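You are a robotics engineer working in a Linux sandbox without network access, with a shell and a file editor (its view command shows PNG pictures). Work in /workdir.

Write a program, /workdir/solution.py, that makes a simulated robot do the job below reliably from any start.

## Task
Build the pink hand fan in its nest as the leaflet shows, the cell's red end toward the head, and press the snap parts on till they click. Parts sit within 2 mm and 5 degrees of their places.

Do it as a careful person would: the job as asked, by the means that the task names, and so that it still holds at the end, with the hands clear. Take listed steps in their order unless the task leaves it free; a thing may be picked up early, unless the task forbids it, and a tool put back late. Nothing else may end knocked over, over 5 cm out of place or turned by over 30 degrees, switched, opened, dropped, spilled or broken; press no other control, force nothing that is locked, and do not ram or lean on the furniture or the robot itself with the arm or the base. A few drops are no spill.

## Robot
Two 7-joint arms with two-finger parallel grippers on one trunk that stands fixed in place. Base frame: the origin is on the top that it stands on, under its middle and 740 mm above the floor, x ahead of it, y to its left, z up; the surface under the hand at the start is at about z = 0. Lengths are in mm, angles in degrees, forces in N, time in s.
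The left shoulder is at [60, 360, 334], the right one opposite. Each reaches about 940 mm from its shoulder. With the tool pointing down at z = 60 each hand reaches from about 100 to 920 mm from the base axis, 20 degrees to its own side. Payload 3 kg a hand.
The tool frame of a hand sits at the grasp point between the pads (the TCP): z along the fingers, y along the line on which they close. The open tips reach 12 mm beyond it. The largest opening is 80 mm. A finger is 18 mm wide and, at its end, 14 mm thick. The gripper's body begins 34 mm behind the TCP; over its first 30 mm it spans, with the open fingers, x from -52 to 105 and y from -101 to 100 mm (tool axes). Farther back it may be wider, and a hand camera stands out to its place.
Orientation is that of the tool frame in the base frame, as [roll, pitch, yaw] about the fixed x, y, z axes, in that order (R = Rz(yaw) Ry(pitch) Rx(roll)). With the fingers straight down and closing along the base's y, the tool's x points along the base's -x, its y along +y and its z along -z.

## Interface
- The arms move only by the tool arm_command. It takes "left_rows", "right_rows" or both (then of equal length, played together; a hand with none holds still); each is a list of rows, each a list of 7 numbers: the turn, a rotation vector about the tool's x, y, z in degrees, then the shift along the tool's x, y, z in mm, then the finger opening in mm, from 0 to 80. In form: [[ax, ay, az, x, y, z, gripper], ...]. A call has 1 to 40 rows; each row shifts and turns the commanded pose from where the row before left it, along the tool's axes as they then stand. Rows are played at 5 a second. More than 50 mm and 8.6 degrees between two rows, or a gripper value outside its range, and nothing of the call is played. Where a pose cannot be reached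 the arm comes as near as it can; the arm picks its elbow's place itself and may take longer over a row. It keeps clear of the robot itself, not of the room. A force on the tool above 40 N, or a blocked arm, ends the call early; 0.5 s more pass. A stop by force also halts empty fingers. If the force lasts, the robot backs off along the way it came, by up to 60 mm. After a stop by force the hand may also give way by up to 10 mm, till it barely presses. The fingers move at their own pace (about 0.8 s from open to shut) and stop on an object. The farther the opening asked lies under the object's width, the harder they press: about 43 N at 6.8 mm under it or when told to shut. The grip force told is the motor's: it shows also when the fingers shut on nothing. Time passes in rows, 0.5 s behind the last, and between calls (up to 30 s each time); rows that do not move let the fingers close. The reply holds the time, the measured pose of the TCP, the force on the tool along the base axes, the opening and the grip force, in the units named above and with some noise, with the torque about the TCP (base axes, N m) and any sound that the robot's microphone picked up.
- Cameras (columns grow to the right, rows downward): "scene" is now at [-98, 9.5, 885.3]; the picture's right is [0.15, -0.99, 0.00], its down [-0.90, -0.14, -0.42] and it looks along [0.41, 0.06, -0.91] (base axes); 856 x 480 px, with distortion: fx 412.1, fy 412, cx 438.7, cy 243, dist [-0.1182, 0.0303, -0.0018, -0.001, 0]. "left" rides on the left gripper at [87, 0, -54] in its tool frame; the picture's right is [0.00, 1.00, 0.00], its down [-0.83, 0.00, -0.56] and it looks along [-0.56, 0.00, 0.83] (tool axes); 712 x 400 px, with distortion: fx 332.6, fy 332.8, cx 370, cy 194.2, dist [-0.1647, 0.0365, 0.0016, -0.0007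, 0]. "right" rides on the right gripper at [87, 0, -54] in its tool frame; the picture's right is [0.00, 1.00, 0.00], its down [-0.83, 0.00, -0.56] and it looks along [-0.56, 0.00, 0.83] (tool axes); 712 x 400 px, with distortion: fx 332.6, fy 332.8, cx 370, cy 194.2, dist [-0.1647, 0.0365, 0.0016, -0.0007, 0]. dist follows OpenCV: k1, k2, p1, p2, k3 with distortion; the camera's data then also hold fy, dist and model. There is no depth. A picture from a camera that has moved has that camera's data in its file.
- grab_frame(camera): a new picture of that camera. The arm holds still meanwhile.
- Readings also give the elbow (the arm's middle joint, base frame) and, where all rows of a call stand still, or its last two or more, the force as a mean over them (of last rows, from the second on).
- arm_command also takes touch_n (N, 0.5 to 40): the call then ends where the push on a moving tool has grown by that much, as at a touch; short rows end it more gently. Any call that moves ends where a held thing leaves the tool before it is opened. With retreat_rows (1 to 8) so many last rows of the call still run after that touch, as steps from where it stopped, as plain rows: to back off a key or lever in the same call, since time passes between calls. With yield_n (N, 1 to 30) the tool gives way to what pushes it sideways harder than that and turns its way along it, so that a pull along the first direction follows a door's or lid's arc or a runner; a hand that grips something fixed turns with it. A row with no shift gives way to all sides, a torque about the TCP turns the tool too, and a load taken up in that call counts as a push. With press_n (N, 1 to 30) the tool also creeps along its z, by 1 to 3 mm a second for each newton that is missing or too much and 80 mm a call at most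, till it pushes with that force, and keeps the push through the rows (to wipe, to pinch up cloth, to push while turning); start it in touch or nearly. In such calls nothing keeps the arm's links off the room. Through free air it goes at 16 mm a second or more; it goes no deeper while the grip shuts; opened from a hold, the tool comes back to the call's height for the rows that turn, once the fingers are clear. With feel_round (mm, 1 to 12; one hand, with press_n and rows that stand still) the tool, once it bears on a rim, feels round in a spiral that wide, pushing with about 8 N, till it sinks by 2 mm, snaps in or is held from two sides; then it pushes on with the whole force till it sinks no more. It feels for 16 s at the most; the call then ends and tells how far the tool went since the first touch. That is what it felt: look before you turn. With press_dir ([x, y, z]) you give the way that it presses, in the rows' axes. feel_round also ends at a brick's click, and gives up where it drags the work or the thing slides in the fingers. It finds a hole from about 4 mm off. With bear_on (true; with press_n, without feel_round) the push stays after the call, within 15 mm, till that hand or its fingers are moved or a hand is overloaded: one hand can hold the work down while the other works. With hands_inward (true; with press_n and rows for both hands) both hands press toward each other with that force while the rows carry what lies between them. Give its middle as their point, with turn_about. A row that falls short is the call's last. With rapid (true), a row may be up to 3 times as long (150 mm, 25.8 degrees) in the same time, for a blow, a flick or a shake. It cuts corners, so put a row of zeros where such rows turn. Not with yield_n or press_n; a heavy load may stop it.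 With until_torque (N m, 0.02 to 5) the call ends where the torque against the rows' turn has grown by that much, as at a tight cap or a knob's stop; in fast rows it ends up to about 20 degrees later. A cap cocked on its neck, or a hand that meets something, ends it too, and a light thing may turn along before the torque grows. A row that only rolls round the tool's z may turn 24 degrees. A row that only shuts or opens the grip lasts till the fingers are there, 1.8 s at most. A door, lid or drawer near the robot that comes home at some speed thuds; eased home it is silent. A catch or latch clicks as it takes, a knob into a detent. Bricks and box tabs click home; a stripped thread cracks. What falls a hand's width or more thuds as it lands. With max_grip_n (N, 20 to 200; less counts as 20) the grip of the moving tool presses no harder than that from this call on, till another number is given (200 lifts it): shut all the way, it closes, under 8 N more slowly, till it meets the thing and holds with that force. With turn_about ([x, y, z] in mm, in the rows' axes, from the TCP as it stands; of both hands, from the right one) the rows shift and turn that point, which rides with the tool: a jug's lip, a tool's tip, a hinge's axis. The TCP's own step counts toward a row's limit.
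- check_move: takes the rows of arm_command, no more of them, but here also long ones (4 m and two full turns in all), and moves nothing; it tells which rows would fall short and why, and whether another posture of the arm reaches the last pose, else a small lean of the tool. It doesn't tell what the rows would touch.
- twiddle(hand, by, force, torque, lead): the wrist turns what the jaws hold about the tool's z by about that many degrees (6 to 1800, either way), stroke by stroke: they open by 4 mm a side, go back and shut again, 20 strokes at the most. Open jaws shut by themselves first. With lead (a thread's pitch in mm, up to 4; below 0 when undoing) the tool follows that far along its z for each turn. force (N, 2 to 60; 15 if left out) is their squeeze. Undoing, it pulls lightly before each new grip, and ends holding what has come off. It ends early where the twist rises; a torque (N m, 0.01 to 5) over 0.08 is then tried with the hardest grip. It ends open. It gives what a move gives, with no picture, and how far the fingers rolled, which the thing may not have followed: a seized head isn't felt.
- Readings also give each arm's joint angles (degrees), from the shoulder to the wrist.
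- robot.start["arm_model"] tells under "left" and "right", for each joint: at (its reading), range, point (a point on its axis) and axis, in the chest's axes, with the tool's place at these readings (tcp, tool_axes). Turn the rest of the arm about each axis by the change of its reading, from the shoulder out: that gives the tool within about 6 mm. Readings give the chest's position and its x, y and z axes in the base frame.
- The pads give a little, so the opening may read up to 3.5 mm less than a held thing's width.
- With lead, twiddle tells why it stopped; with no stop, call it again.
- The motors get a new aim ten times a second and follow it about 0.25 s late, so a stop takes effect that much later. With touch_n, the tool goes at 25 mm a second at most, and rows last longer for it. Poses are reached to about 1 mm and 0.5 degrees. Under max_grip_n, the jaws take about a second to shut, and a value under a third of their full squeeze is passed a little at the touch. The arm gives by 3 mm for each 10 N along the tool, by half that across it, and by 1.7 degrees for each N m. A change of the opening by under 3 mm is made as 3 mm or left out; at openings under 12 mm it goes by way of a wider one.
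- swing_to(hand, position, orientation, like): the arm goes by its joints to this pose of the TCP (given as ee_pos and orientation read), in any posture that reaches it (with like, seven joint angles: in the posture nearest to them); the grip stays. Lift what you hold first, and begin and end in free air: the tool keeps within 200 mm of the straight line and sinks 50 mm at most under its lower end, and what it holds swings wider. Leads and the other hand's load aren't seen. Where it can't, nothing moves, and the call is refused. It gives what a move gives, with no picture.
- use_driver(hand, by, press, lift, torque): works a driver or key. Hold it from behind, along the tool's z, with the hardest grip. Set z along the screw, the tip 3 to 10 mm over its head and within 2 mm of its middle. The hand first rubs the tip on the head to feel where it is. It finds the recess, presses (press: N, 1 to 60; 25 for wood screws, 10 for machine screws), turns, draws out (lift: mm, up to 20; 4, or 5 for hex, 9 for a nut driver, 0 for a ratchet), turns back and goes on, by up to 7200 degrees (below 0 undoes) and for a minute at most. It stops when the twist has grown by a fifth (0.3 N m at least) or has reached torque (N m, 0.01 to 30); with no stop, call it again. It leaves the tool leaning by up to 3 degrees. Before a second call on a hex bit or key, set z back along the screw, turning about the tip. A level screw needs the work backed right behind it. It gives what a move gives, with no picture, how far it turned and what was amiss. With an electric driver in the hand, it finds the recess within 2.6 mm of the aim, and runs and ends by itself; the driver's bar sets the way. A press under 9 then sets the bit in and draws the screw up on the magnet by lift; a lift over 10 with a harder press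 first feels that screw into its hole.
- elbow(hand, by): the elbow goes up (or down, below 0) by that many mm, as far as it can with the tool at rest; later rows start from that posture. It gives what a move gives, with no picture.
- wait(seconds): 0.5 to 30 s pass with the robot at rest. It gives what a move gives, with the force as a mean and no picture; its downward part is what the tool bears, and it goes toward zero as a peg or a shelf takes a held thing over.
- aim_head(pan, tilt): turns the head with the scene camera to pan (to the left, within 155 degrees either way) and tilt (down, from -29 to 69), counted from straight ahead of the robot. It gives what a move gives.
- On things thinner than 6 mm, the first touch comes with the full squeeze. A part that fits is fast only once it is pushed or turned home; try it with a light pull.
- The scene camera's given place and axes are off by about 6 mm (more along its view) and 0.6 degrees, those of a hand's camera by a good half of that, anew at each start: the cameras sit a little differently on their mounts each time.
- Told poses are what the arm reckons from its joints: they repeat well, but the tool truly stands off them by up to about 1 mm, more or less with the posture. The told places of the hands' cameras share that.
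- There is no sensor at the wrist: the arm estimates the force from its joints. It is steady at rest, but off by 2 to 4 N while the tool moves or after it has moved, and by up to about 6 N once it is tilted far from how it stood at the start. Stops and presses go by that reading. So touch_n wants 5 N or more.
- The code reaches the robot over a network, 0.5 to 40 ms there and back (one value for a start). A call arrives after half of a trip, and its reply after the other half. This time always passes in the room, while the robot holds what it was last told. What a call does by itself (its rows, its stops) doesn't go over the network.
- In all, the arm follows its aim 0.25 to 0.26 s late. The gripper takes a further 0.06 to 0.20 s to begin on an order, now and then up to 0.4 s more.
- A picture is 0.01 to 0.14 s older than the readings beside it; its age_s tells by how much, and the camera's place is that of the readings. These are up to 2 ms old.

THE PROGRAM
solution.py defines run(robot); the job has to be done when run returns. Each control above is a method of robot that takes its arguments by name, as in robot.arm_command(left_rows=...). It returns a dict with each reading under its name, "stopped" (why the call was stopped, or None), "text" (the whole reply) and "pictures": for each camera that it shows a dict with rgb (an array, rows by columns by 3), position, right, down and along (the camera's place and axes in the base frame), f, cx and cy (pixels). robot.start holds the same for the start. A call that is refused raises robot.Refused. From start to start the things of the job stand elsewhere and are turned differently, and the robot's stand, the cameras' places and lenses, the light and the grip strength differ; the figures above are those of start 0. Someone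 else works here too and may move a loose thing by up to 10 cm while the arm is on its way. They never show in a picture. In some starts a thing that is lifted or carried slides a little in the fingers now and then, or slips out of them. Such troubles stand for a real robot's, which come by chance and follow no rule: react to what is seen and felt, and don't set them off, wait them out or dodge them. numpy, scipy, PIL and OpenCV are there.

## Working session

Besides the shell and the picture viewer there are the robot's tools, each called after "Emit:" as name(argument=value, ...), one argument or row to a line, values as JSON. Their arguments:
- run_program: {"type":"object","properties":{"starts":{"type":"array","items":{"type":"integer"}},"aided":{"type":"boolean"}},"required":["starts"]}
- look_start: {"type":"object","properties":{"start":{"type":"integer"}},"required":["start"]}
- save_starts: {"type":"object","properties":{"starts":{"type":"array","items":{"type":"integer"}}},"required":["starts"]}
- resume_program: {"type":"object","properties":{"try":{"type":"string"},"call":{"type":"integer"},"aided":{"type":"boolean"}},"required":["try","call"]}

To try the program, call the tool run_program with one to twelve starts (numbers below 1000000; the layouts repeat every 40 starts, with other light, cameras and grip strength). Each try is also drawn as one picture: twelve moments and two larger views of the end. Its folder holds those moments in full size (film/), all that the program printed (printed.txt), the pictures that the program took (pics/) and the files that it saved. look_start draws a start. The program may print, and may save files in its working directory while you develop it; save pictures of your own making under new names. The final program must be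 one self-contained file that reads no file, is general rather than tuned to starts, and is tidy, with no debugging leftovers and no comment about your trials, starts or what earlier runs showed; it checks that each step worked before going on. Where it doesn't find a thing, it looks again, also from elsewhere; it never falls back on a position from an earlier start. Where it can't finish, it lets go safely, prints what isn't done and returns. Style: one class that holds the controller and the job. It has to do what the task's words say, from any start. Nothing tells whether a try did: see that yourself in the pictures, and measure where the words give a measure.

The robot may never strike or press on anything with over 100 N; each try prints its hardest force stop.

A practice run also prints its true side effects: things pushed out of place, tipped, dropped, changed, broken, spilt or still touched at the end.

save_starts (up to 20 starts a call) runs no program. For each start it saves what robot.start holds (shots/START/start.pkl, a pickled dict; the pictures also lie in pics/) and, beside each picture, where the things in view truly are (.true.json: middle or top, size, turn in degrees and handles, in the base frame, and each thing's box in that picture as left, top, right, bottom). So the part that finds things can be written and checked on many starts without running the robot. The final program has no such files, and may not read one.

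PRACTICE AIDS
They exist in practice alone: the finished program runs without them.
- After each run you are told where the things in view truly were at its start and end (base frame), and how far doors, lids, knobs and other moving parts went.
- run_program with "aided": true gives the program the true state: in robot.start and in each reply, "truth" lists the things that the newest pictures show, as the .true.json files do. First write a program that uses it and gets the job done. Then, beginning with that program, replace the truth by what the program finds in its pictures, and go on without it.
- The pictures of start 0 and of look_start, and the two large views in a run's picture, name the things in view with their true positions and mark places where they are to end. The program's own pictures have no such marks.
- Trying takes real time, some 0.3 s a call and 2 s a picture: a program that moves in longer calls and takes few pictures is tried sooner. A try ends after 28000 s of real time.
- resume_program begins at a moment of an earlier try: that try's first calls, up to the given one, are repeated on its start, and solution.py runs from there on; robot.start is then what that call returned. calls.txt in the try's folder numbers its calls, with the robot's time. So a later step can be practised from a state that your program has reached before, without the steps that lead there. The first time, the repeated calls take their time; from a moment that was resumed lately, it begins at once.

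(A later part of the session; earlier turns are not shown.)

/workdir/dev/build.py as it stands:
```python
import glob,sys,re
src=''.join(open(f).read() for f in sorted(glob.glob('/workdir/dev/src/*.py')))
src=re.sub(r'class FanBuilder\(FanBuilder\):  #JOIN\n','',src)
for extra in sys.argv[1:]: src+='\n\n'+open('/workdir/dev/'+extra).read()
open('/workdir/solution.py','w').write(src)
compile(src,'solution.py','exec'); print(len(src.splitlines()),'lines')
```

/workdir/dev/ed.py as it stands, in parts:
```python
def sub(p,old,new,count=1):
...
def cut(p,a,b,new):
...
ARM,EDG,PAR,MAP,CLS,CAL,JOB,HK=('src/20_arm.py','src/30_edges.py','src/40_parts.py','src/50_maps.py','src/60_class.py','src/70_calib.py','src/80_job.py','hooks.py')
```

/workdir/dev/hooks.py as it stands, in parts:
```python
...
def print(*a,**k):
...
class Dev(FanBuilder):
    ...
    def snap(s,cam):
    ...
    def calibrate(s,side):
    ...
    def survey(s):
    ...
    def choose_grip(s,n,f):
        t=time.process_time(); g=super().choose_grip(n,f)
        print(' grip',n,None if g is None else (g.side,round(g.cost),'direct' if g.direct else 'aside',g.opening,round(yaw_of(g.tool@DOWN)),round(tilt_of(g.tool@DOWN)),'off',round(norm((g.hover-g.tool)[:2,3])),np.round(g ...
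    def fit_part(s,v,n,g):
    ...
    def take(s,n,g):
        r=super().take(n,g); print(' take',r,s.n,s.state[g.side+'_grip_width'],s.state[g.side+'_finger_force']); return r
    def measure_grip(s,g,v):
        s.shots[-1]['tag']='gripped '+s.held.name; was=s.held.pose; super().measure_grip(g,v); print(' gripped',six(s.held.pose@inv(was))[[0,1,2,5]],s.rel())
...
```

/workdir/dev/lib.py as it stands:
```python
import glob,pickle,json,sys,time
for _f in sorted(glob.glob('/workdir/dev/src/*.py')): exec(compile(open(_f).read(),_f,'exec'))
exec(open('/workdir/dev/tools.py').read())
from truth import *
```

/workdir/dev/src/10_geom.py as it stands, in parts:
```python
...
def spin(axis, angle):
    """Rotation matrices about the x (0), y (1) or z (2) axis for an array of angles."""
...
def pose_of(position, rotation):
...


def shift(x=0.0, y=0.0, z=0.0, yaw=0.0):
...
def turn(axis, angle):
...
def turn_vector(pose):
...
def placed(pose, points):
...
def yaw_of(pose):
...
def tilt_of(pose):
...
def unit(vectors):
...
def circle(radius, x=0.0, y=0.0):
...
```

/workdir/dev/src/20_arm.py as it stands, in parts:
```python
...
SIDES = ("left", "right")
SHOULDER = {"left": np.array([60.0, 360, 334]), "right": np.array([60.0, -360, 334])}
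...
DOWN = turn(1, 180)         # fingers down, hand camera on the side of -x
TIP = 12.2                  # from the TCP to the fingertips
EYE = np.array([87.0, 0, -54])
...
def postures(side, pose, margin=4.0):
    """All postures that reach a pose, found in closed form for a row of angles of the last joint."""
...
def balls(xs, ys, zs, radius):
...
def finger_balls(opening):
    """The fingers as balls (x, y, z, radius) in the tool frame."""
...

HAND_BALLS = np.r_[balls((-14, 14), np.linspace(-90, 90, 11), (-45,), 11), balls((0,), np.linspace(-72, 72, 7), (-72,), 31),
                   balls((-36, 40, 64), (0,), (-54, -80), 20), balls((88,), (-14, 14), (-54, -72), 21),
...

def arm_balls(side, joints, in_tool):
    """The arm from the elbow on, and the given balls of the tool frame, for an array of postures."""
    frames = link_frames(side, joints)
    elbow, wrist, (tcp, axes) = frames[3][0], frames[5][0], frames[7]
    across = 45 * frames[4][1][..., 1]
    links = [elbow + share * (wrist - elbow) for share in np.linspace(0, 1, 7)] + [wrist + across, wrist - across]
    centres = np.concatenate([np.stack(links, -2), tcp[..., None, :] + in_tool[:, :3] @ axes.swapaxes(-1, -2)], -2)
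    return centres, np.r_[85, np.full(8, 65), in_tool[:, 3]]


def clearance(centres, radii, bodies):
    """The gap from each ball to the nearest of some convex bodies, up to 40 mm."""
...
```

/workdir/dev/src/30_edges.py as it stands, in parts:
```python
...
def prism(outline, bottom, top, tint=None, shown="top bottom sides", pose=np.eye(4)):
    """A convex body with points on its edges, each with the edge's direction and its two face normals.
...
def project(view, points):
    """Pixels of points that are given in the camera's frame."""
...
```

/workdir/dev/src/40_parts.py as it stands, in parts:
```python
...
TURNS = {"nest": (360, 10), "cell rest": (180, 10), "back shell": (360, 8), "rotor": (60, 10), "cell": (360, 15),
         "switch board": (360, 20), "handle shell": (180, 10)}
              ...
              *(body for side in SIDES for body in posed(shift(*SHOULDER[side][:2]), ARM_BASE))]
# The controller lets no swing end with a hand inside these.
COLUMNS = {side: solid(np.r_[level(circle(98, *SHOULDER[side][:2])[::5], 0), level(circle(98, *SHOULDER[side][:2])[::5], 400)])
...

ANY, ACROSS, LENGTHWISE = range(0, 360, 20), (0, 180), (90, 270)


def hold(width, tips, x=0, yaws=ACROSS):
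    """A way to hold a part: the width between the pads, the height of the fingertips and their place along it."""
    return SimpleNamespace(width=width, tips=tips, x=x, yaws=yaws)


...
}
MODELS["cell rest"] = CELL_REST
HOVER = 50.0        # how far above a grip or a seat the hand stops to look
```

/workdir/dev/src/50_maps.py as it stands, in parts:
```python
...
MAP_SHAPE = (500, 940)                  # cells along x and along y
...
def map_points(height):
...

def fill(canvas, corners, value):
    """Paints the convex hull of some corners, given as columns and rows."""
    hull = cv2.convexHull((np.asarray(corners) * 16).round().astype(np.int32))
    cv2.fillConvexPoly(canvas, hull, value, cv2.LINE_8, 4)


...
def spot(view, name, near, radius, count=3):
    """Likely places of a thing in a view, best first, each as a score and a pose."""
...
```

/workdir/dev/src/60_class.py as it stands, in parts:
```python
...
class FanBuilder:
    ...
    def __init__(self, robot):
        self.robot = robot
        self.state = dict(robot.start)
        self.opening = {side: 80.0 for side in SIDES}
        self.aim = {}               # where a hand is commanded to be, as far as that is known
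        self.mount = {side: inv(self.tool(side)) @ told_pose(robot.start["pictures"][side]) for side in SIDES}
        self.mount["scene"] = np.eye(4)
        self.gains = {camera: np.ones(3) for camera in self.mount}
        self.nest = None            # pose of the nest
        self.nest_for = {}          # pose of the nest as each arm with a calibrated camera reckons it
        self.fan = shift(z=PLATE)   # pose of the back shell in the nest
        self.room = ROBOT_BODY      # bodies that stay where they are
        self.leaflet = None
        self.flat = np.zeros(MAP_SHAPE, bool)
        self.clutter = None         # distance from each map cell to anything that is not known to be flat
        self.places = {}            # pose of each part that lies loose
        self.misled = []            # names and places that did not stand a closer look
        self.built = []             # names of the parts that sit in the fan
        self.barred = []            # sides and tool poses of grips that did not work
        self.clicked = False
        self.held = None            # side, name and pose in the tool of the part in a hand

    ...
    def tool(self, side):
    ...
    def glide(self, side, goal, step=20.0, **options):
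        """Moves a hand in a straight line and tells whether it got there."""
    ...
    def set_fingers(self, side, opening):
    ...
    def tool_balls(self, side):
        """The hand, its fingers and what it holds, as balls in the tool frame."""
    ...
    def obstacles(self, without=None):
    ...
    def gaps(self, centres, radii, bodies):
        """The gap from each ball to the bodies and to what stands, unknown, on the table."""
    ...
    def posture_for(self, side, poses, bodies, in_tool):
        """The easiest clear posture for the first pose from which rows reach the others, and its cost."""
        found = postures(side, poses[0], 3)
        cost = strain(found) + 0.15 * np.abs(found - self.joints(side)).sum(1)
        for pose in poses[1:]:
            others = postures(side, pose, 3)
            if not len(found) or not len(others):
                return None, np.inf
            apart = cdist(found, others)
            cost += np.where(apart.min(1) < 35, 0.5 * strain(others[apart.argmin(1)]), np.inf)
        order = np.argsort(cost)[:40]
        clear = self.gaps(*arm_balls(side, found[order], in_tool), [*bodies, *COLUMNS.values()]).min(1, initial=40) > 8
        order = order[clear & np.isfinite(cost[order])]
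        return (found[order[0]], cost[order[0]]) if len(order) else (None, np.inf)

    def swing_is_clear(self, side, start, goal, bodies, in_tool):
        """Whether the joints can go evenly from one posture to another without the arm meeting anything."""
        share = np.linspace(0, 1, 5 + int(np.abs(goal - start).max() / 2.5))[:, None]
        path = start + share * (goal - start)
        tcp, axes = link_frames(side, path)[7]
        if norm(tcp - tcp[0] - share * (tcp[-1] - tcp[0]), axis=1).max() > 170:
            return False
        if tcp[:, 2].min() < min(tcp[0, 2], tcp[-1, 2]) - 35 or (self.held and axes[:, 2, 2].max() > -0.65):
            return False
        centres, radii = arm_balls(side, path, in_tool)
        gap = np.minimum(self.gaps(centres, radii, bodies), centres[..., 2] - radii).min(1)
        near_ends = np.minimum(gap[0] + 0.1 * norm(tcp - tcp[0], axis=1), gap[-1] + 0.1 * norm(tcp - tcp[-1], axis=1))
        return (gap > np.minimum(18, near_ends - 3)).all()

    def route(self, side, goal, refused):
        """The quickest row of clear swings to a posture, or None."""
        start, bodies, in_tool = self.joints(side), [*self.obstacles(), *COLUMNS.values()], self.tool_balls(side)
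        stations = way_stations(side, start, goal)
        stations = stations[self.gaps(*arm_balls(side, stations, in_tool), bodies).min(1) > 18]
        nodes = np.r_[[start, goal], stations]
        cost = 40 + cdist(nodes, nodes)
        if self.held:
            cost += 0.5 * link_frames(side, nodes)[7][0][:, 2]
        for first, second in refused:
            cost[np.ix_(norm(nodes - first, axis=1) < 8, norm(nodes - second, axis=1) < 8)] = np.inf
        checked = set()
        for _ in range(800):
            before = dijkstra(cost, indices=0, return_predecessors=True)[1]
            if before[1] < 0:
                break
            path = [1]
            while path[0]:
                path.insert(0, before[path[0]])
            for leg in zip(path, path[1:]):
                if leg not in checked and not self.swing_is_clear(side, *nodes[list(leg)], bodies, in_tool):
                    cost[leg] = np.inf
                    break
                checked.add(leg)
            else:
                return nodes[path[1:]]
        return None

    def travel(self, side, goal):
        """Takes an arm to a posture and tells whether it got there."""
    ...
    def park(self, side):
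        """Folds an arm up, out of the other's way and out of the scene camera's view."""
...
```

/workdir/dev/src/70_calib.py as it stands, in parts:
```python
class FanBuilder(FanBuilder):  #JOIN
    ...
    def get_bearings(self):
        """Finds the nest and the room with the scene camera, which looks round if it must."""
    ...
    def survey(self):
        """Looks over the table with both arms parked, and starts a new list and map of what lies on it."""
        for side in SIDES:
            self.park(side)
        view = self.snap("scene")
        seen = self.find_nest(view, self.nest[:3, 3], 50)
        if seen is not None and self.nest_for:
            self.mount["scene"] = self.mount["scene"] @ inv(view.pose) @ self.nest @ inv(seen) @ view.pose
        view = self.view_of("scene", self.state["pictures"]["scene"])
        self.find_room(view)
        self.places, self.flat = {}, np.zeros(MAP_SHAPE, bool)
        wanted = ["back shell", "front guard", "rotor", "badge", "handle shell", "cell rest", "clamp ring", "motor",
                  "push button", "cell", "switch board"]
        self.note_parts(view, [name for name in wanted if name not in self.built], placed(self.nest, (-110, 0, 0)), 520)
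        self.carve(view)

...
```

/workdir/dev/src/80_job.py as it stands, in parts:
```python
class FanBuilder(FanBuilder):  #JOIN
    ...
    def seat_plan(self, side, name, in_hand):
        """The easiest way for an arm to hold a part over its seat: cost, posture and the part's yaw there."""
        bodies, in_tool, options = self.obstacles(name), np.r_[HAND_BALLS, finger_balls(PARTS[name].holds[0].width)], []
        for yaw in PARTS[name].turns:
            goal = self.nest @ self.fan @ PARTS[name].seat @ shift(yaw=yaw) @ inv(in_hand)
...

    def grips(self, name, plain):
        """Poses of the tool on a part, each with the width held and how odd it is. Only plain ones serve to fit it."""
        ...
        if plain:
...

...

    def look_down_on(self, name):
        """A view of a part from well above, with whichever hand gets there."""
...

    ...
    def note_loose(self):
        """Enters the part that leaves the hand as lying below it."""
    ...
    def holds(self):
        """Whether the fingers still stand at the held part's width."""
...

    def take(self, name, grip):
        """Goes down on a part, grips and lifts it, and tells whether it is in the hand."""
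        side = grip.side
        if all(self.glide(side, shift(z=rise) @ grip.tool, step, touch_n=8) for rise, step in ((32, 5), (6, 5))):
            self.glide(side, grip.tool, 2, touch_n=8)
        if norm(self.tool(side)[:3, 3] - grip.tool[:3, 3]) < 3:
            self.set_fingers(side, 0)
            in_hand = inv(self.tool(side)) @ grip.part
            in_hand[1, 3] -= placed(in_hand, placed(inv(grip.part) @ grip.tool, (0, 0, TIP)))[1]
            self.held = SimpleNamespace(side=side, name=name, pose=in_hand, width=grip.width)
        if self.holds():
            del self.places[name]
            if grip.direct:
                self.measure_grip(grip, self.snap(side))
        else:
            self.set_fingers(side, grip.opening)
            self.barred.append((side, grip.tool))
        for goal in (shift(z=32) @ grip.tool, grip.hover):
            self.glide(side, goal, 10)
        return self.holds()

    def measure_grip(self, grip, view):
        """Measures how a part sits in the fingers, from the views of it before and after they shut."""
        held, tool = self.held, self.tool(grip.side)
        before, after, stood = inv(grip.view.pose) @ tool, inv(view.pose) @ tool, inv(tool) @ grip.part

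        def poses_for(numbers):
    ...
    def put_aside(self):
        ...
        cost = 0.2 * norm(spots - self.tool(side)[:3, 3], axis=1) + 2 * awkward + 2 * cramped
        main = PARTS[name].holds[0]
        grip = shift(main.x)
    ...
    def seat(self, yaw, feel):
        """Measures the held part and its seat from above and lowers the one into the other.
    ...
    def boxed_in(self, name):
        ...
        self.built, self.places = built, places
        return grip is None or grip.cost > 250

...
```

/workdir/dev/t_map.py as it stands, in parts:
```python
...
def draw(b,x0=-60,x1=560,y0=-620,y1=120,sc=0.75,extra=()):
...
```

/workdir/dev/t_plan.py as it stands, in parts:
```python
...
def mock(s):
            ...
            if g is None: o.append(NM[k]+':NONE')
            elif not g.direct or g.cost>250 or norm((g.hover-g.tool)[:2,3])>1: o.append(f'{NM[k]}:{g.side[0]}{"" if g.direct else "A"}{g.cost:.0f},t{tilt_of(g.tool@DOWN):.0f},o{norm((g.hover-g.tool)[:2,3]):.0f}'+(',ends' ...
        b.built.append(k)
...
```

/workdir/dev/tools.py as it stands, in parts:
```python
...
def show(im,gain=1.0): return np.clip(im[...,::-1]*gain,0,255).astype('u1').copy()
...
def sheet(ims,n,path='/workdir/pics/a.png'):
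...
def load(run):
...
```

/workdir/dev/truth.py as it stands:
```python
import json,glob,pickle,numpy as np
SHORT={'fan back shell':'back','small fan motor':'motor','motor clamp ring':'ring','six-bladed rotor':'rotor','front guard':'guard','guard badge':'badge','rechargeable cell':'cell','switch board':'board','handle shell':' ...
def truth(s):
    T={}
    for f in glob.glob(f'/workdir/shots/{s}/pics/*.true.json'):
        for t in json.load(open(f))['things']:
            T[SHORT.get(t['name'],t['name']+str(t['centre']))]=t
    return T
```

View /workdir/pics/a.png

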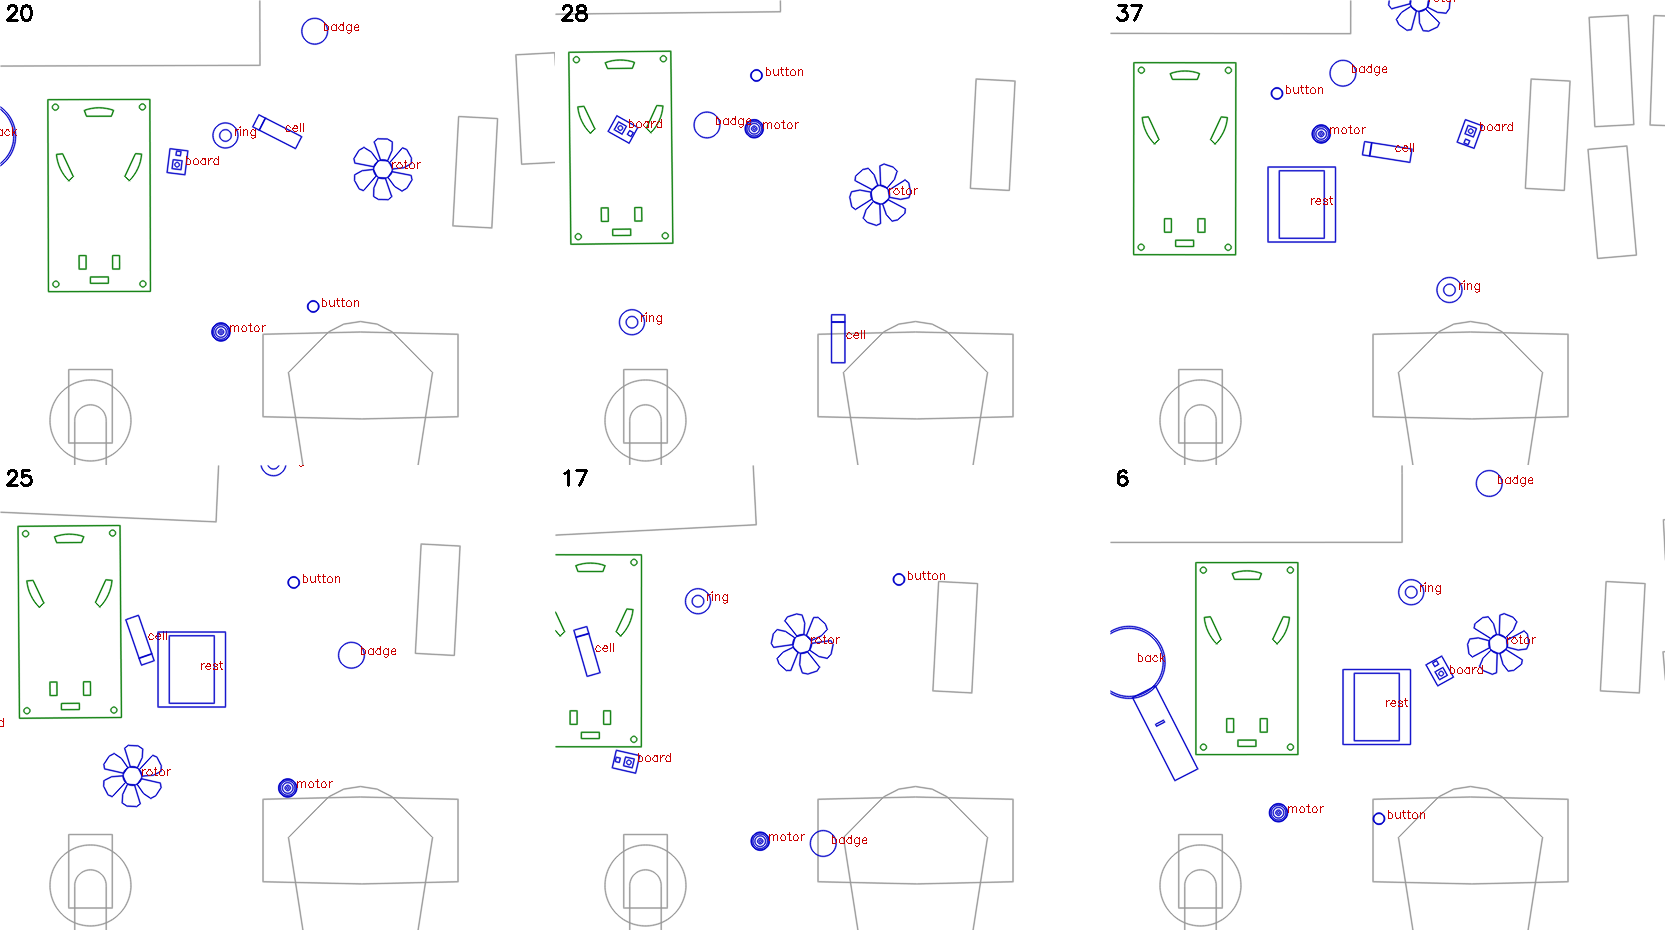

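```bash
cd /workdir/dev; cat > x5.py <<'E'
class X(Dev):
    def pose(s,phi,r,z,lean,cam,side_lean=0):
        return shift(60,-360,0,phi)@shift(r,0,z)@turn(1,lean)@turn(0,side_lean)@shift(yaw=cam+180)@DOWN@shift(z=-TIP)
    def ask(s,side,poses,w):
        rows=[]; at=s.tool(side)
        for p in poses:
            d=inv(at)@p; rows.append([*turn_vector(d).tolist(),*d[:3,3].tolist(),w]); at=p
        return s.robot.check_move(**{side+'_rows':rows})['text']
    def limit(s,side,phi,lean,cam,w=39,z=6,sl=0):
        out=s.pose(phi,230,z+20,lean,cam,sl); pre=[shift(20,20,20)@s.tool(side),out]
        t=s.ask(side,pre,w)
        if 'fall short' in t: return 'x'
        lo,hi=70.,230.
        for _ in range(8):
            r=(lo+hi)/2; t=s.ask(side,pre+[s.pose(phi,r,z,lean,cam,sl)],w)
            if 'fall short' in t: lo=r
            else: hi=r
        return round(hi,1)
    def go(s,side,pose):
        p,c=s.posture_for(side,[pose],s.obstacles(),s.tool_balls(side))
        ok=p is not None and s.travel(side,p); print('go',side,ok,p); return ok
    def build(s):
        s.get_bearings()
        for side in SIDES: s.calibrate(side)
        s.survey()
        # left hand stands still, fingers down; the right camera looks at its flank from 300 mm
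        for yaw in (0,-45,-90):
            L=shift(330,130,230,yaw)@DOWN
            if not s.go('left',L): continue
            s.set_fingers('left',30)
            eye=np.array([330.,-150,300])
            look=pose_of(eye,spin(2,90)@spin(1,-50)@DOWN[:3,:3])@shift(*-EYE)
            if s.go('right',look):
                s.tag='hand'; s.snap('right'); s.shots[-1]['other']=s.tool('left')
                s.park('right')
        s.park('right')
        if s.go('left',s.pose(55,260,90,30,180)):
            for cam in (180,170,-170,160,-160,150,135,-135):
                print('cam',cam,[(lean,s.limit('left',55,lean,cam)) for lean in (36,44,48,52,56)])
        if s.go('left',s.pose(55,260,90,20,0)):
            for cam in (0,10,-10,20,-20,30,-30,45,-45,60,-60):
                print('cam',cam,[(lean,s.limit('left',55,lean,cam)) for lean in (0,12,22,28)])
        s.park('left')
        for cam in (0,180):
          for lean in (0,22,28,50):
            if (cam==0 and lean>30) or not s.go('right',s.pose(40,240,90,lean,cam)): continue
            print('own',cam,lean,s.limit('right',40,lean,cam))
        s.park('right')
def run(robot):
    x=X(robot)
    try: x.build()
    finally: pickle.dump(x.shots,open('shots.pkl','wb'))
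E
python build.py hooks.py x5.py
```

```text
1565 lines
```

Emit:
run_program(
  starts=[28],
  aided=true,
)

```text
start 28: the program ran to its end; ended at 158 s after 893 calls; force stops 0; side effects: none; picture: runs/017_start28/film.png
truly, at the start (base frame, mm): fan back shell middle [359.0, 306.0, 10.0], turned -175.0 degrees; small fan motor middle [389.0, -145.0, 13.0], turned -129.0 degrees; switch board middle [388.0, 30.0, 20.0], turned -29.0 degrees; motor clamp ring middle [131.0, 18.0, 5.0], turned 164.0 degrees; six-bladed rotor middle [301.0, -313.0, 7.0], turned -87.0 degrees; front guard middle [493.0, 377.0, 16.0], turned 74.0 degrees; guard badge middle [394.0, -82.0, 5.0], turned -180.0 degrees; rechargeable cell middle [109.0, -257.0, 9.0], turned -90.0 degrees; handle shell middle [152.0, 233.0, 9.0], turned 26.0 degrees; push button middle [460.0, -148.0, 5.0], turned -3.0 degrees; hand fan leaflet middle [627.0, 30.0, 133.0], turned -90.0 degrees; unfinished fan middle [381.0, -463.0, 34.0], turned -93.0 degrees
truly, at the end (base frame, mm): fan back shell middle [359.0, 306.0, 10.0], turned -175.0 degrees; small fan motor middle [389.0, -145.0, 13.0], turned -129.0 degrees; switch board middle [388.0, 30.0, 20.0], turned -29.0 degrees; motor clamp ring middle [131.0, 18.0, 5.0], turned 164.0 degrees; six-bladed rotor middle [301.0, -313.0, 7.0], turned -87.0 degrees; front guard middle [493.0, 377.0, 16.0], turned 74.0 degrees; guard badge middle [394.0, -82.0, 5.0], turned -180.0 degrees; rechargeable cell middle [109.0, -257.0, 9.0], turned -90.0 degrees; handle shell middle [152.0, 233.0, 9.0], turned 26.0 degrees; push button middle [460.0, -148.0, 5.0], turned -3.0 degrees
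```

```bash
cd /workdir/dev; cut -c1-200 ../runs/017_start28/log.txt; cat > t.py <<'E'
from lib import *
S=[v for v in load('017') if v.tag=='hand']
ims=[]
for v in S:
    L=inv(v.pose)@v.other
    c=project(v,placed(L,(10,0,-70))); sc=3.0
    M=np.array([[-sc,0,400+sc*c[0]],[0,-sc,400+sc*c[1]]])
    im=cv2.warpAffine(show(v.rgb,1.1),M,(800,800),flags=cv2.INTER_CUBIC)
    f=lambda p:tuple(int(round(k)) for k in M@np.r_[project(v,placed(L,p)),1])
    for x in (-52,0,105):
        for z in (12,-34,-64,-100): cv2.circle(im,f((x,0,z)),2,(0,0,255),-1)
    ims.append(im)
print(len(ims)); sheet(ims[:2],2); sheet(ims[2:],1,'/workdir/pics/b.png')
E
python t.py
```

```text
calib left [ 83.81   1.39 -52.13 -26.62 -26.88  87.42] [413.08  29.8   -0.08] [1.06 1.   1.15] 34.6
calib right [ 88.26   1.87 -52.24 -26.86 -26.79  87.36] [412.79  30.53   0.04] [0.99 1.   1.1 ] 65.3
survey 40 shell(363,246) guard(493,376) rotor(301,-312) badge(393,-82) shell(153,232) rest(289,-134) ring(133,18) motor(389,-144) button(461,-148) cell(111,-256) board(399,34)
go left True [ 41.59 -25.22  -1.26 161.06  -0.77  44.16  41.  ]
go right True [  40.54  -35.17    0.38  161.65   69.54   38.4  -101.  ]
go left True [ 39.56 -25.22   0.94 161.06   0.57  44.16  -5.  ]
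go right True [  40.54  -35.17    0.38  161.65   69.54   38.4  -101.  ]
go left True [ 41.59 -25.22  -1.26 161.06  -0.77  44.16 -49.  ]
go right True [  40.54  -35.17    0.38  161.65   69.54   38.4  -101.  ]
go left True [ 63.56  18.58   9.11 135.12  70.62  22.04  61.  ]
cam 180 [(36, 143.8), (44, 128.8), (48, 121.9), (52, 113.1), (56, 105.0)]
cam 170 [(36, 143.8), (44, 128.8), (48, 121.9), (52, 113.1), (56, 105.0)]
cam -170 [(36, 144.4), (44, 128.8), (48, 122.5), (52, 113.8), (56, 105.6)]
cam 160 [(36, 139.4), (44, 125.0), (48, 116.9), (52, 109.4), (56, 101.2)]
cam -160 [(36, 140.6), (44, 125.0), (48, 118.1), (52, 110.0), (56, 101.9)]
cam 150 [(36, 129.4), (44, 115.6), (48, 108.1), (52, 103.1), (56, 101.2)]
cam 135 [(36, 121.9), (44, 113.8), (48, 112.5), (52, 111.9), (56, 111.2)]
cam -135 [(36, 118.8), (44, 113.1), (48, 111.9), (52, 111.2), (56, 110.6)]
go left True [ 72.5   18.2    1.67 135.76  49.44  19.77 -97.  ]
cam 0 [(0, 155.0), (12, 141.2), (22, 129.4), (28, 123.1)]
cam 10 [(0, 156.9), (12, 143.1), (22, 130.6), (28, 124.4)]
cam -10 [(0, 156.9), (12, 143.1), (22, 131.2), (28, 124.4)]
cam 20 [(0, 157.5), (12, 143.8), (22, 131.2), (28, 124.4)]
cam -20 [(0, 157.5), (12, 143.8), (22, 131.2), (28, 124.4)]
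cam 30 [(0, 155.6), (12, 141.9), (22, 129.4), (28, 124.4)]
cam -30 [(0, 156.2), (12, 141.2), (22, 129.4), (28, 123.1)]
cam 45 [(0, 164.4), (12, 151.2), (22, 138.8), (28, 130.6)]
cam -45 [(0, 176.9), (12, 153.8), (22, 140.0), (28, 133.1)]
cam 60 [(0, 189.4), (12, 175.0), (22, 161.2), (28, 151.9)]
cam -60 [(0, 192.5), (12, 176.2), (22, 161.2), (28, 153.1)]
go right True [-16.98  11.43  65.77 155.45 151.54 -22.28  35.  ]
own 0 0 154.4
go right True [  35.02   -9.05    5.44  169.06    1.4    41.96 -181.  ]
own 0 22 171.2
go right True [  30.     -5.17   10.4   164.71    1.33   48.39 -181.  ]
own 0 28 145.6
go right True [ -16.98   11.43   65.77  155.45  151.54  -22.28 -145.  ]
own 180 0 211.9
go right True [ 35.02  -9.05   5.44 169.06   1.4   41.96  -1.  ]
own 180 22 175.0
go right True [ 30.    -5.17  10.4  164.71   1.33  48.39  -1.  ]
own 180 28 162.5
go right True [ 33.61  10.76   6.13 148.82  -1.08  70.49   1.  ]
own 180 50 117.5
3
```

View /workdir/pics/a.png

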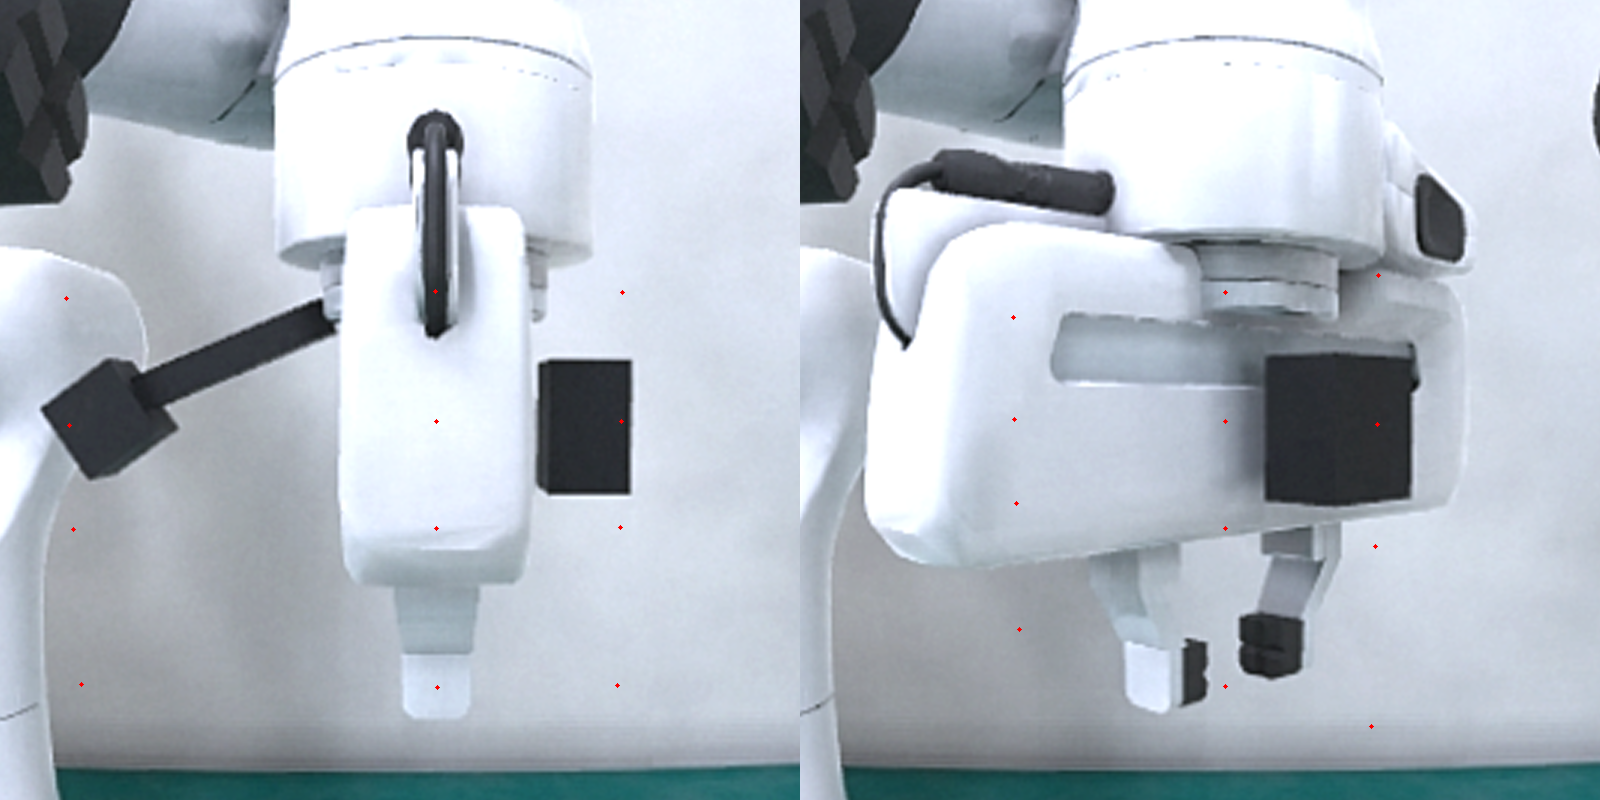

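```bash
cd /workdir/dev; cat ed.py; cat > t.py <<'E'
from ed import *
cut(ARM,'HAND_BALLS = np.r_[','def arm_balls','''# The gripper's body, the block at its back, the hand camera on its stalk, and the wrist.
HAND_BALLS = np.r_[balls((-9, 9), np.linspace(-92, 92, 11), (-45,), 11), balls((0,), np.linspace(-74, 74, 7), (-72,), 31),
                   balls((0,), (-84, 84), (-112,), 20), balls((-50.5,), (-16.5, 16.5), (-46.5, -79.5), 2),
                   balls((-35,), (0,), (-63,), 17), balls((93.5,), (-12, 12), (-50.5,), 2), balls((107,), (-12, 12), (-68,), 2),
                   balls((89,), (0,), (-68,), 17), balls((58,), (0,), (-80,), 14),
                   balls((0,), (0,), (-125, -165, -205, -245), 52)]


''')
cut(PAR,'# The controller lets no swing','ANY, ACROSS','''# The controller lets no hand but its fingers come inside these.
COLUMNS = [prism(circle(103, *SHOULDER[side][:2])[::4], 0, 400) for side in SIDES]

''')
cut(PAR,'def hold(','MODELS["cell rest"]','''def hold(width, tips, top, x=0, yaws=ACROSS):
    """A way to hold a part: the width between the pads, how low the fingertips go, how high the part is there,
    the place along the part and the yaws of the hand."""
    return SimpleNamespace(width=width, tips=tips, top=top, x=x, yaws=yaws)


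def part(seat, least, main, *spare, turns=(0,), snaps=0, thumb=(0, 0), rides=False, shy=0):
    """How a part is handled.

    seat: x and z of its place in the back shell. turns: the yaws at which it may go there.
    least: the lowest colour score worth a closer look. rides: whether it is apt to lie on other things.
    main: the hold that serves to fit it. spare: holds that only get it out of a tight spot.
    snaps: how far it stands proud of its seat before it clicks in, if it does.
    thumb: height of its top and the opening of the fingers that press on it.
    shy: how far from the fan's head it keeps while it comes down past it.
    """
    return SimpleNamespace(seat=shift(seat[0], 0, seat[1]), least=least, main=main, spare=spare or [main], turns=turns,
                           round=len(turns) > 1, snaps=snaps, thumb=thumb, rides=rides, shy=shy)


# In the order of the leaflet.
PARTS = {
    "back shell": part((0, 0), 0.4, hold(34.3, 1.5, 9.7, -66), *(hold(34.3, 1, 9.7, x) for x in (-66, -90, -115))),
    "motor": part((0, 3), 0.5, hold(24, 6.8, 14, yaws=ANY), *(hold(24, tips, 14, yaws=ANY) for tips in (1, 5)), turns=ANY),
    "clamp ring": part((0, 9), 0.52, hold(34, 1.5, 10, yaws=ANY), hold(34, 0.5, 10, yaws=ANY),
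                       turns=ANY, snaps=1.5, thumb=(10, 14)),
    "rotor": part((0, 20), 0.55, hold(25, 8.3, 14, yaws=ANY), turns=range(0, 360, 60), snaps=1.5, thumb=(14, 0)),
    "front guard": part((0, 14), 0.53, hold(28, 24.8, 32, yaws=ANY), turns=ANY, snaps=1.5, thumb=(32, 0)),
    "badge": part((0, 38), 0.68, hold(36, 2, 10, yaws=ANY), hold(36, 0.5, 10, yaws=ANY),
                  turns=ANY, snaps=1.5, thumb=(10, 0)),
    "cell": part((-125.5, 4.6), 0.42, hold(18, 6.5, 13), *(hold(18, 1.5, 13, x) for x in (0, 12, -12, 22, -22)),
                 *(hold(65, tips, 18, yaws=LENGTHWISE) for tips in (3, 11.5)), snaps=5.2, thumb=(18, 0), rides=True),
    "switch board": part((-68, 14), 0.3, hold(12, 3, 9.3), hold(12, 2.5, 9.3, yaws=range(0, 360, 90)),
                         hold(6, 10.5, 18.8, yaws=ANY), rides=True),
    "handle shell": part((-108.5, 10.2), 0.55, hold(34, 4, 17.4),
                         *(hold(34, tips, 17.4, x) for tips in (2, 11.5) for x in (0, 25, -25, 45, -45)),
                         snaps=1.5, thumb=(17, 0), shy=2.5),
    "push button": part((-68, 28), 0.5, hold(15, 2, 9, yaws=ANY), hold(15, 0.3, 9, yaws=ANY),
                        turns=ACROSS, snaps=1.5, thumb=(9, 0)),
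}
''')
sub(JOB,'PARTS[name].holds[0].width','PARTS[name].main.width')
cut(JOB,'    def grips(self','    def look_down_on','''    def plain_grips(self, name):
        """Grips square to a part, from which it can go straight to its seat."""
        main = PARTS[name].main
        for yaw in main.yaws:
            tool = self.places[name] @ shift(main.x, 0, main.tips, yaw) @ DOWN @ shift(z=-TIP)
            if clearance(placed(tool, HAND_BALLS[:, :3]), HAND_BALLS[:, 3], COLUMNS).min() > 2:
                yield SimpleNamespace(tool=tool, width=main.width, odd=0, plain=True, drawn=None)

    def leaning_grips(self, name):
        """Grips for a part in a tight spot. One with little of the part between the pads only draws it out."""
        pose, part = self.places[name], PARTS[name]
        outward = unit(min((pose[:2, 3] - SHOULDER[side][:2] for side in SIDES), key=norm))
        heading = np.degrees(np.arctan2(outward[1], outward[0])) if part.round else yaw_of(pose)
        for way, pitch, roll in product(part.spare, (0, 12, -12, 22, -22, 28, -28, 33, -33, 42, -42, 48, -48), (0, 10, -10)):
            sines = np.abs(np.sin(np.radians([pitch, roll])))
            tips, top = placed(pose, [(way.x, 0, way.tips), (way.x, 0, way.top)])
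            tips[2] += sines @ (8, way.width / 2 + 20)
            for yaw in way.yaws:
                tool = shift(*tips, heading + yaw) @ DOWN @ turn(1, pitch) @ turn(0, roll) @ shift(z=-TIP)
                along = unit(tool[:3, 0] * (1, 1, 0))
                slope = along[:2] @ outward
                short = max(0, 0.8 - clearance(placed(tool, HAND_BALLS[:, :3]), HAND_BALLS[:, 3], COLUMNS).min())
                if short > 6.5 * abs(slope):
                    continue
                tool = shift(*along * (short and short / slope)) @ tool
                depth = TIP - placed(inv(tool), top)[2] - sines[1] * way.width / 2
                odd = (3 * tilt_of(inv(pose) @ tool @ DOWN) + 2 * abs(roll) + abs(way.x - part.main.x) + 10 * short
                       + 30 * max(0, 4.5 - depth) + 80 * (way.width != part.main.width))
                drawn = shift(*-20 * unit(tool[:2, 2]), 0.5) @ tool if depth < 2.5 and pitch else None
                if depth > (0.5 if pitch and pose[2, 3] < 2 else 2.5):
                    yield SimpleNamespace(tool=tool, width=way.width, odd=odd, plain=False, drawn=drawn)

    def clear_grips(self, name, grips):
        """Those of some grips that keep clear of other things, each with the fingers' opening, easiest first."""
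        point, clear = self.places[name][None, :3, 3], []
        others = [body for body in self.obstacles(name) if clearance(point, 300.0, [body])[0] < 0]
        for grip, slack in product(grips, (15, 9)):
            hand = np.r_[HAND_BALLS, finger_balls(grip.width + slack)]
            poses = [grip.tool, grip.tool @ shift(z=-20)] + [grip.drawn] * (grip.drawn is not None)
            path = np.array([placed(pose, hand[:, :3]) for pose in poses])
            gap = np.minimum(self.gaps(path, hand[:, 3], others), path[..., 2] - hand[:, 3] + 10 * (hand[:, 2] > -20))
            gap = (gap - 2 * (hand[:, 2] < -20)).min()
            if gap > 1:
                clear.append(SimpleNamespace(**vars(grip), opening=grip.width + slack, hover=grip.tool @ shift(z=-HOVER),
                                             hand=hand, cost=grip.odd + 10 * max(0, 8 - gap) + 2 * (15 - slack)))
        return sorted(clear, key=lambda grip: grip.cost)

    def is_barred(self, side, tool):
        """Whether a grip like this one has failed before."""
        return any(side == other and norm(tool - bad) < 6 and tilt_of(inv(bad) @ tool) < 4
                   and abs(yaw_of(inv(bad) @ tool)) < 10 for other, bad in self.barred)

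    def choose_grip(self, name, for_seat):
        """The best clear and reachable way to take a part, or None."""
        pose, part, onward, options = self.places[name], PARTS[name], {}, []
        upright = tilt_of(pose) < 3 and pose[2, 3] < 2
        for grips in (self.plain_grips(name), self.leaning_grips(name)):
            for grip in self.clear_grips(name, grips):
                least = min(onward.values(), default=0) if grip.plain else 400
                if options and grip.cost + least * for_seat > min(option.cost for option in options):
                    break
                for side in (side for side in self.nest_for if not self.is_barred(side, grip.tool)):
                    posture, effort = self.posture_for(side, [grip.hover, grip.tool], self.obstacles(), grip.hand)
                    if posture is None:
                        continue
                    option = SimpleNamespace(**vars(grip), side=side, posture=posture, part=pose)
                    if part.round and name not in TURNS:
                        option.part = pose @ shift(yaw=yaw_of(inv(pose) @ grip.tool @ DOWN))
                    way = side, grip.plain, part.round or (inv(grip.tool) @ pose)[0, 0] > 0
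                    if way not in onward:
                        direct = for_seat and grip.plain and upright
                        onward[way] = min(400, self.seat_plan(side, name, inv(grip.tool) @ option.part)[0]) if direct else 400
                    stretch = max(0, norm((grip.tool[:3, 3] - SHOULDER[side])[:2]) - 620)
                    option.direct = onward[way] < 400
                    option.cost += effort + 0.5 * stretch + onward[way] * for_seat
                    options.append(option)
            if options and min(option.cost for option in options) < 250 + 400 * for_seat:
                break
        return min(options, key=lambda option: option.cost, default=None)

''')
cut(JOB,'    def take(self','    def measure_grip','''    def take(self, name, grip):
        """Goes down on a part, grips and lifts it, and tells whether it is in the hand."""
        side = grip.side
        if all(self.glide(side, grip.tool @ shift(z=-rise), 5, touch_n=8) for rise in (32, 6)):
            self.glide(side, grip.tool, 2, touch_n=8)
        if norm(self.tool(side)[:3, 3] - grip.tool[:3, 3]) < 3:
            self.set_fingers(side, 0)
            in_hand = inv(self.tool(side)) @ grip.part
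            in_hand[1, 3] -= placed(in_hand, placed(inv(grip.part) @ grip.tool, (0, 0, TIP)))[1]
            self.held = SimpleNamespace(side=side, name=name, pose=in_hand, width=grip.width)
        if not self.holds():
            self.set_fingers(side, grip.opening)
            self.barred.append((side, grip.tool))
        elif grip.drawn is not None:
            self.glide(side, grip.drawn, 3, touch_n=8)
            self.note_loose()
            self.set_fingers(side, grip.opening)
        else:
            del self.places[name]
            if grip.direct:
                self.measure_grip(grip, self.snap(side))
        for goal in (self.tool(side) @ shift(z=-30), grip.hover):
            self.glide(side, goal, 10)
        return self.holds()

''')
sub(JOB,'[*self.obstacles(), *COLUMNS.values()]','self.obstacles() + COLUMNS')
sub(JOB,'main = PARTS[name].holds[0]','main = PARTS[name].main')
sub(JOB,'return grip is None or grip.cost > 250','return grip is None or not grip.plain or grip.cost > 250')
sub(CLS,'[*self.obstacles(), *COLUMNS.values()]','self.obstacles() + COLUMNS')
sub(CLS,'''        clear = self.gaps(*arm_balls(side, found[order], in_tool), [*bodies, *COLUMNS.values()]).min(1, initial=40) > 8
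''','''        centres, radii = arm_balls(side, found[order], in_tool)
        clear = (self.gaps(centres, radii, bodies) > 8) & (clearance(centres, radii, COLUMNS) > 3)
        clear = (clear & ((centres[..., 2] - radii > 50) | (radii < 60))).all(1)
''')
sub(CLS,'axes[:, 2, 2].max() > -0.65','axes[:, 2, 2].max() > -0.6')
sub(CAL,'self.places, self.flat = {}, np.zeros(MAP_SHAPE, bool)','self.places, self.flat = {}, footprints()')
sub(CLS,'self.flat = np.zeros(MAP_SHAPE, bool)','self.flat = footprints()    # map cells on which nothing unknown stands')
sub(MAP,'def fill(','''def footprints():
    """The map cells at the arms' bases."""
    return np.min([norm((map_points(0) - SHOULDER[side])[..., :2], axis=-1) for side in SIDES], 0) < 115


def fill(''')
sub(HK,"'off',round(norm((g.hover-g.tool)[:2,3]))","'drawn' if g.drawn is not None else ''")
E
python t.py; sed -i 's/or norm((g.hover-g.tool)\[:2,3\])>1:/:/; s/,o{norm((g.hover-g.tool)\[:2,3\]):.0f}/{"D" if g.drawn is not None else ""}/' t_plan.py; nproc; seq 0 39 | xargs -P 8 -n 1 python t_plan.py | sort -n
```

```text
def sub(p,old,new,count=1):
    p='/workdir/dev/'+p; s=open(p).read(); assert old in s,(p,old[:60]); open(p,'w').write(s.replace(old,new,count))
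def cut(p,a,b,new):
    p='/workdir/dev/'+p; s=open(p).read(); i=s.index(a); j=s.index(b,i) if b else len(s); open(p,'w').write(s[:i]+new+s[j:])
ARM,EDG,PAR,MAP,CLS,CAL,JOB,HK=('src/20_arm.py','src/30_edges.py','src/40_parts.py','src/50_maps.py','src/60_class.py','src/70_calib.py','src/80_job.py','hooks.py')
2
0 lr badge:lA504,t12 board:rA586,t0 handle:r296,t0 47
1 l back:l336,t0 badge:lA639,t12 cell:lA461,t0 board:lA626,t12 handle:l300,t0 button:l497,t0 51
2 lr [cell up:r58] 25
3 lr [cell up:r111] motor:lA481,t12 32
4 lr ring:lA545,t22 cell:lA527,t10 board:rA511,t12 handle:rA557,t10 62
5 lr back:l441,t0 cell:rA473,t0 handle:l342,t0 33
6 lr button:lA569,t28 29
7 lr [cell up:l66] board:l274,t0 handle:rA545,t12 button:NONE 37
8 lr [cell up:r174] 35
9 lr cell:lA623,t10 handle:r266,t0 43
10 lr rotor:lA551,t12 badge:rA547,t22 handle:rA560,t16 54
11 lr [cell up:l119] 26
12 lr  29
13 lr [cell up:l70] [board up:r88] guard:rA597,t12 56
14 lr [board up:r89] motor:lA483,t12 39
15 lr [cell up:r58] rotor:lA572,t12 31
16 lr ring:lA503,t12 rotor:r253,t0 39
17 lr [cell up:r60] badge:lA643,t22 board:rA474,t0 handle:l413,t0 button:rA488,t12 45
18 lr cell:r336,t0 32
19 lr [cell up:l68] board:lA545,t0 36
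20 lr motor:lA490,t12 board:rA445,t0 handle:rA530,t12 button:lA796,t33D 70
21 lr back:l445,t0 ring:rA540,t22 cell:lA587,t42 board:lA689,t22 handle:l495,t0 64
22 lr guard:r308,t0 28
23 lr [board up:l101] cell:l254,t0 handle:rA588,t10 55
24 lr ring:rA504,t22 board:lA457,t0 handle:l269,t0 40
25 lr motor:lA609,t28 cell:lA583,t0,ends 33
26 lr  33
27 l [cell up:l186] back:l311,t0 ring:lA507,t12 badge:l251,t0 board:l468,t0 button:l471,t0 34
28 lr [board up:r86] cell:NONE handle:rA501,t12 35
29 lr [cell up:r63] [board up:l89] badge:lA482,t12 27
30 lr  28
31 lr ring:lA503,t12 43
32 lr ring:lA694,t42 rotor:r270,t0 guard:l274,t0 badge:lA495,t12 cell:l322,t0 handle:rA519,t0 47
33 lr cell:NONE board:r261,t0 39
34 lr [cell up:l133] motor:lA561,t22 handle:r279,t0 34
35 lr motor:rA558,t22 guard:l258,t0 47
36 lr motor:rA579,t42 rotor:r253,t0 board:rA565,t0 43
37 lr ring:lA688,t28 board:rA488,t0 handle:rA536,t12 28
38 lr board:lA545,t0 26
39 lr badge:lA571,t12 board:lA495,t0 handle:rA581,t16 19
```

```bash
cd /workdir/dev; cat > t.py <<'E'
from t_map import *
ims=[]
for s in (28,33):
    b=mock(s); print(s,truth(s)['cell'])
    for k in list(PARTS)[:6]: del b.places[k]; b.built.append(k)
    G=list(b.leaning_grips('cell')); C=b.clear_grips('cell',G); print(len(G),len(C))
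    for g in C[:12]:
        print(round(g.cost),g.width,g.tool[:3,3],round(tilt_of(g.tool@DOWN)),g.tool[:3,2],g.tool[:3,0],[ (len(postures(side,g.tool,3)),len(postures(side,g.hover,3)),b.posture_for(side,[g.hover,g.tool],b.obstacles(),g.hand)[1]) for side in SIDES])
    p=b.places['cell'][:2,3]
    ims.append(draw(b,p[0]-200,p[0]+200,p[1]-200,p[1]+200,1.5))
sheet(ims,2)
E
python t.py
```

```text
28 {'name': 'rechargeable cell', 'centre': [109.0, -257.0, 9.0], 'size': [18.0, 65.0, 18.0], 'yaw': -90.0, 'tilt': 0, 'foot_top_z': [0.0, 18.0]}
3 0
33 {'name': 'rechargeable cell', 'centre': [210.0, -264.0, 14.0], 'size': [18.0, 65.0, 18.0], 'yaw': -5.0, 'tilt': 79, 'foot_top_z': [3.0, 25.0]}
148 0
```

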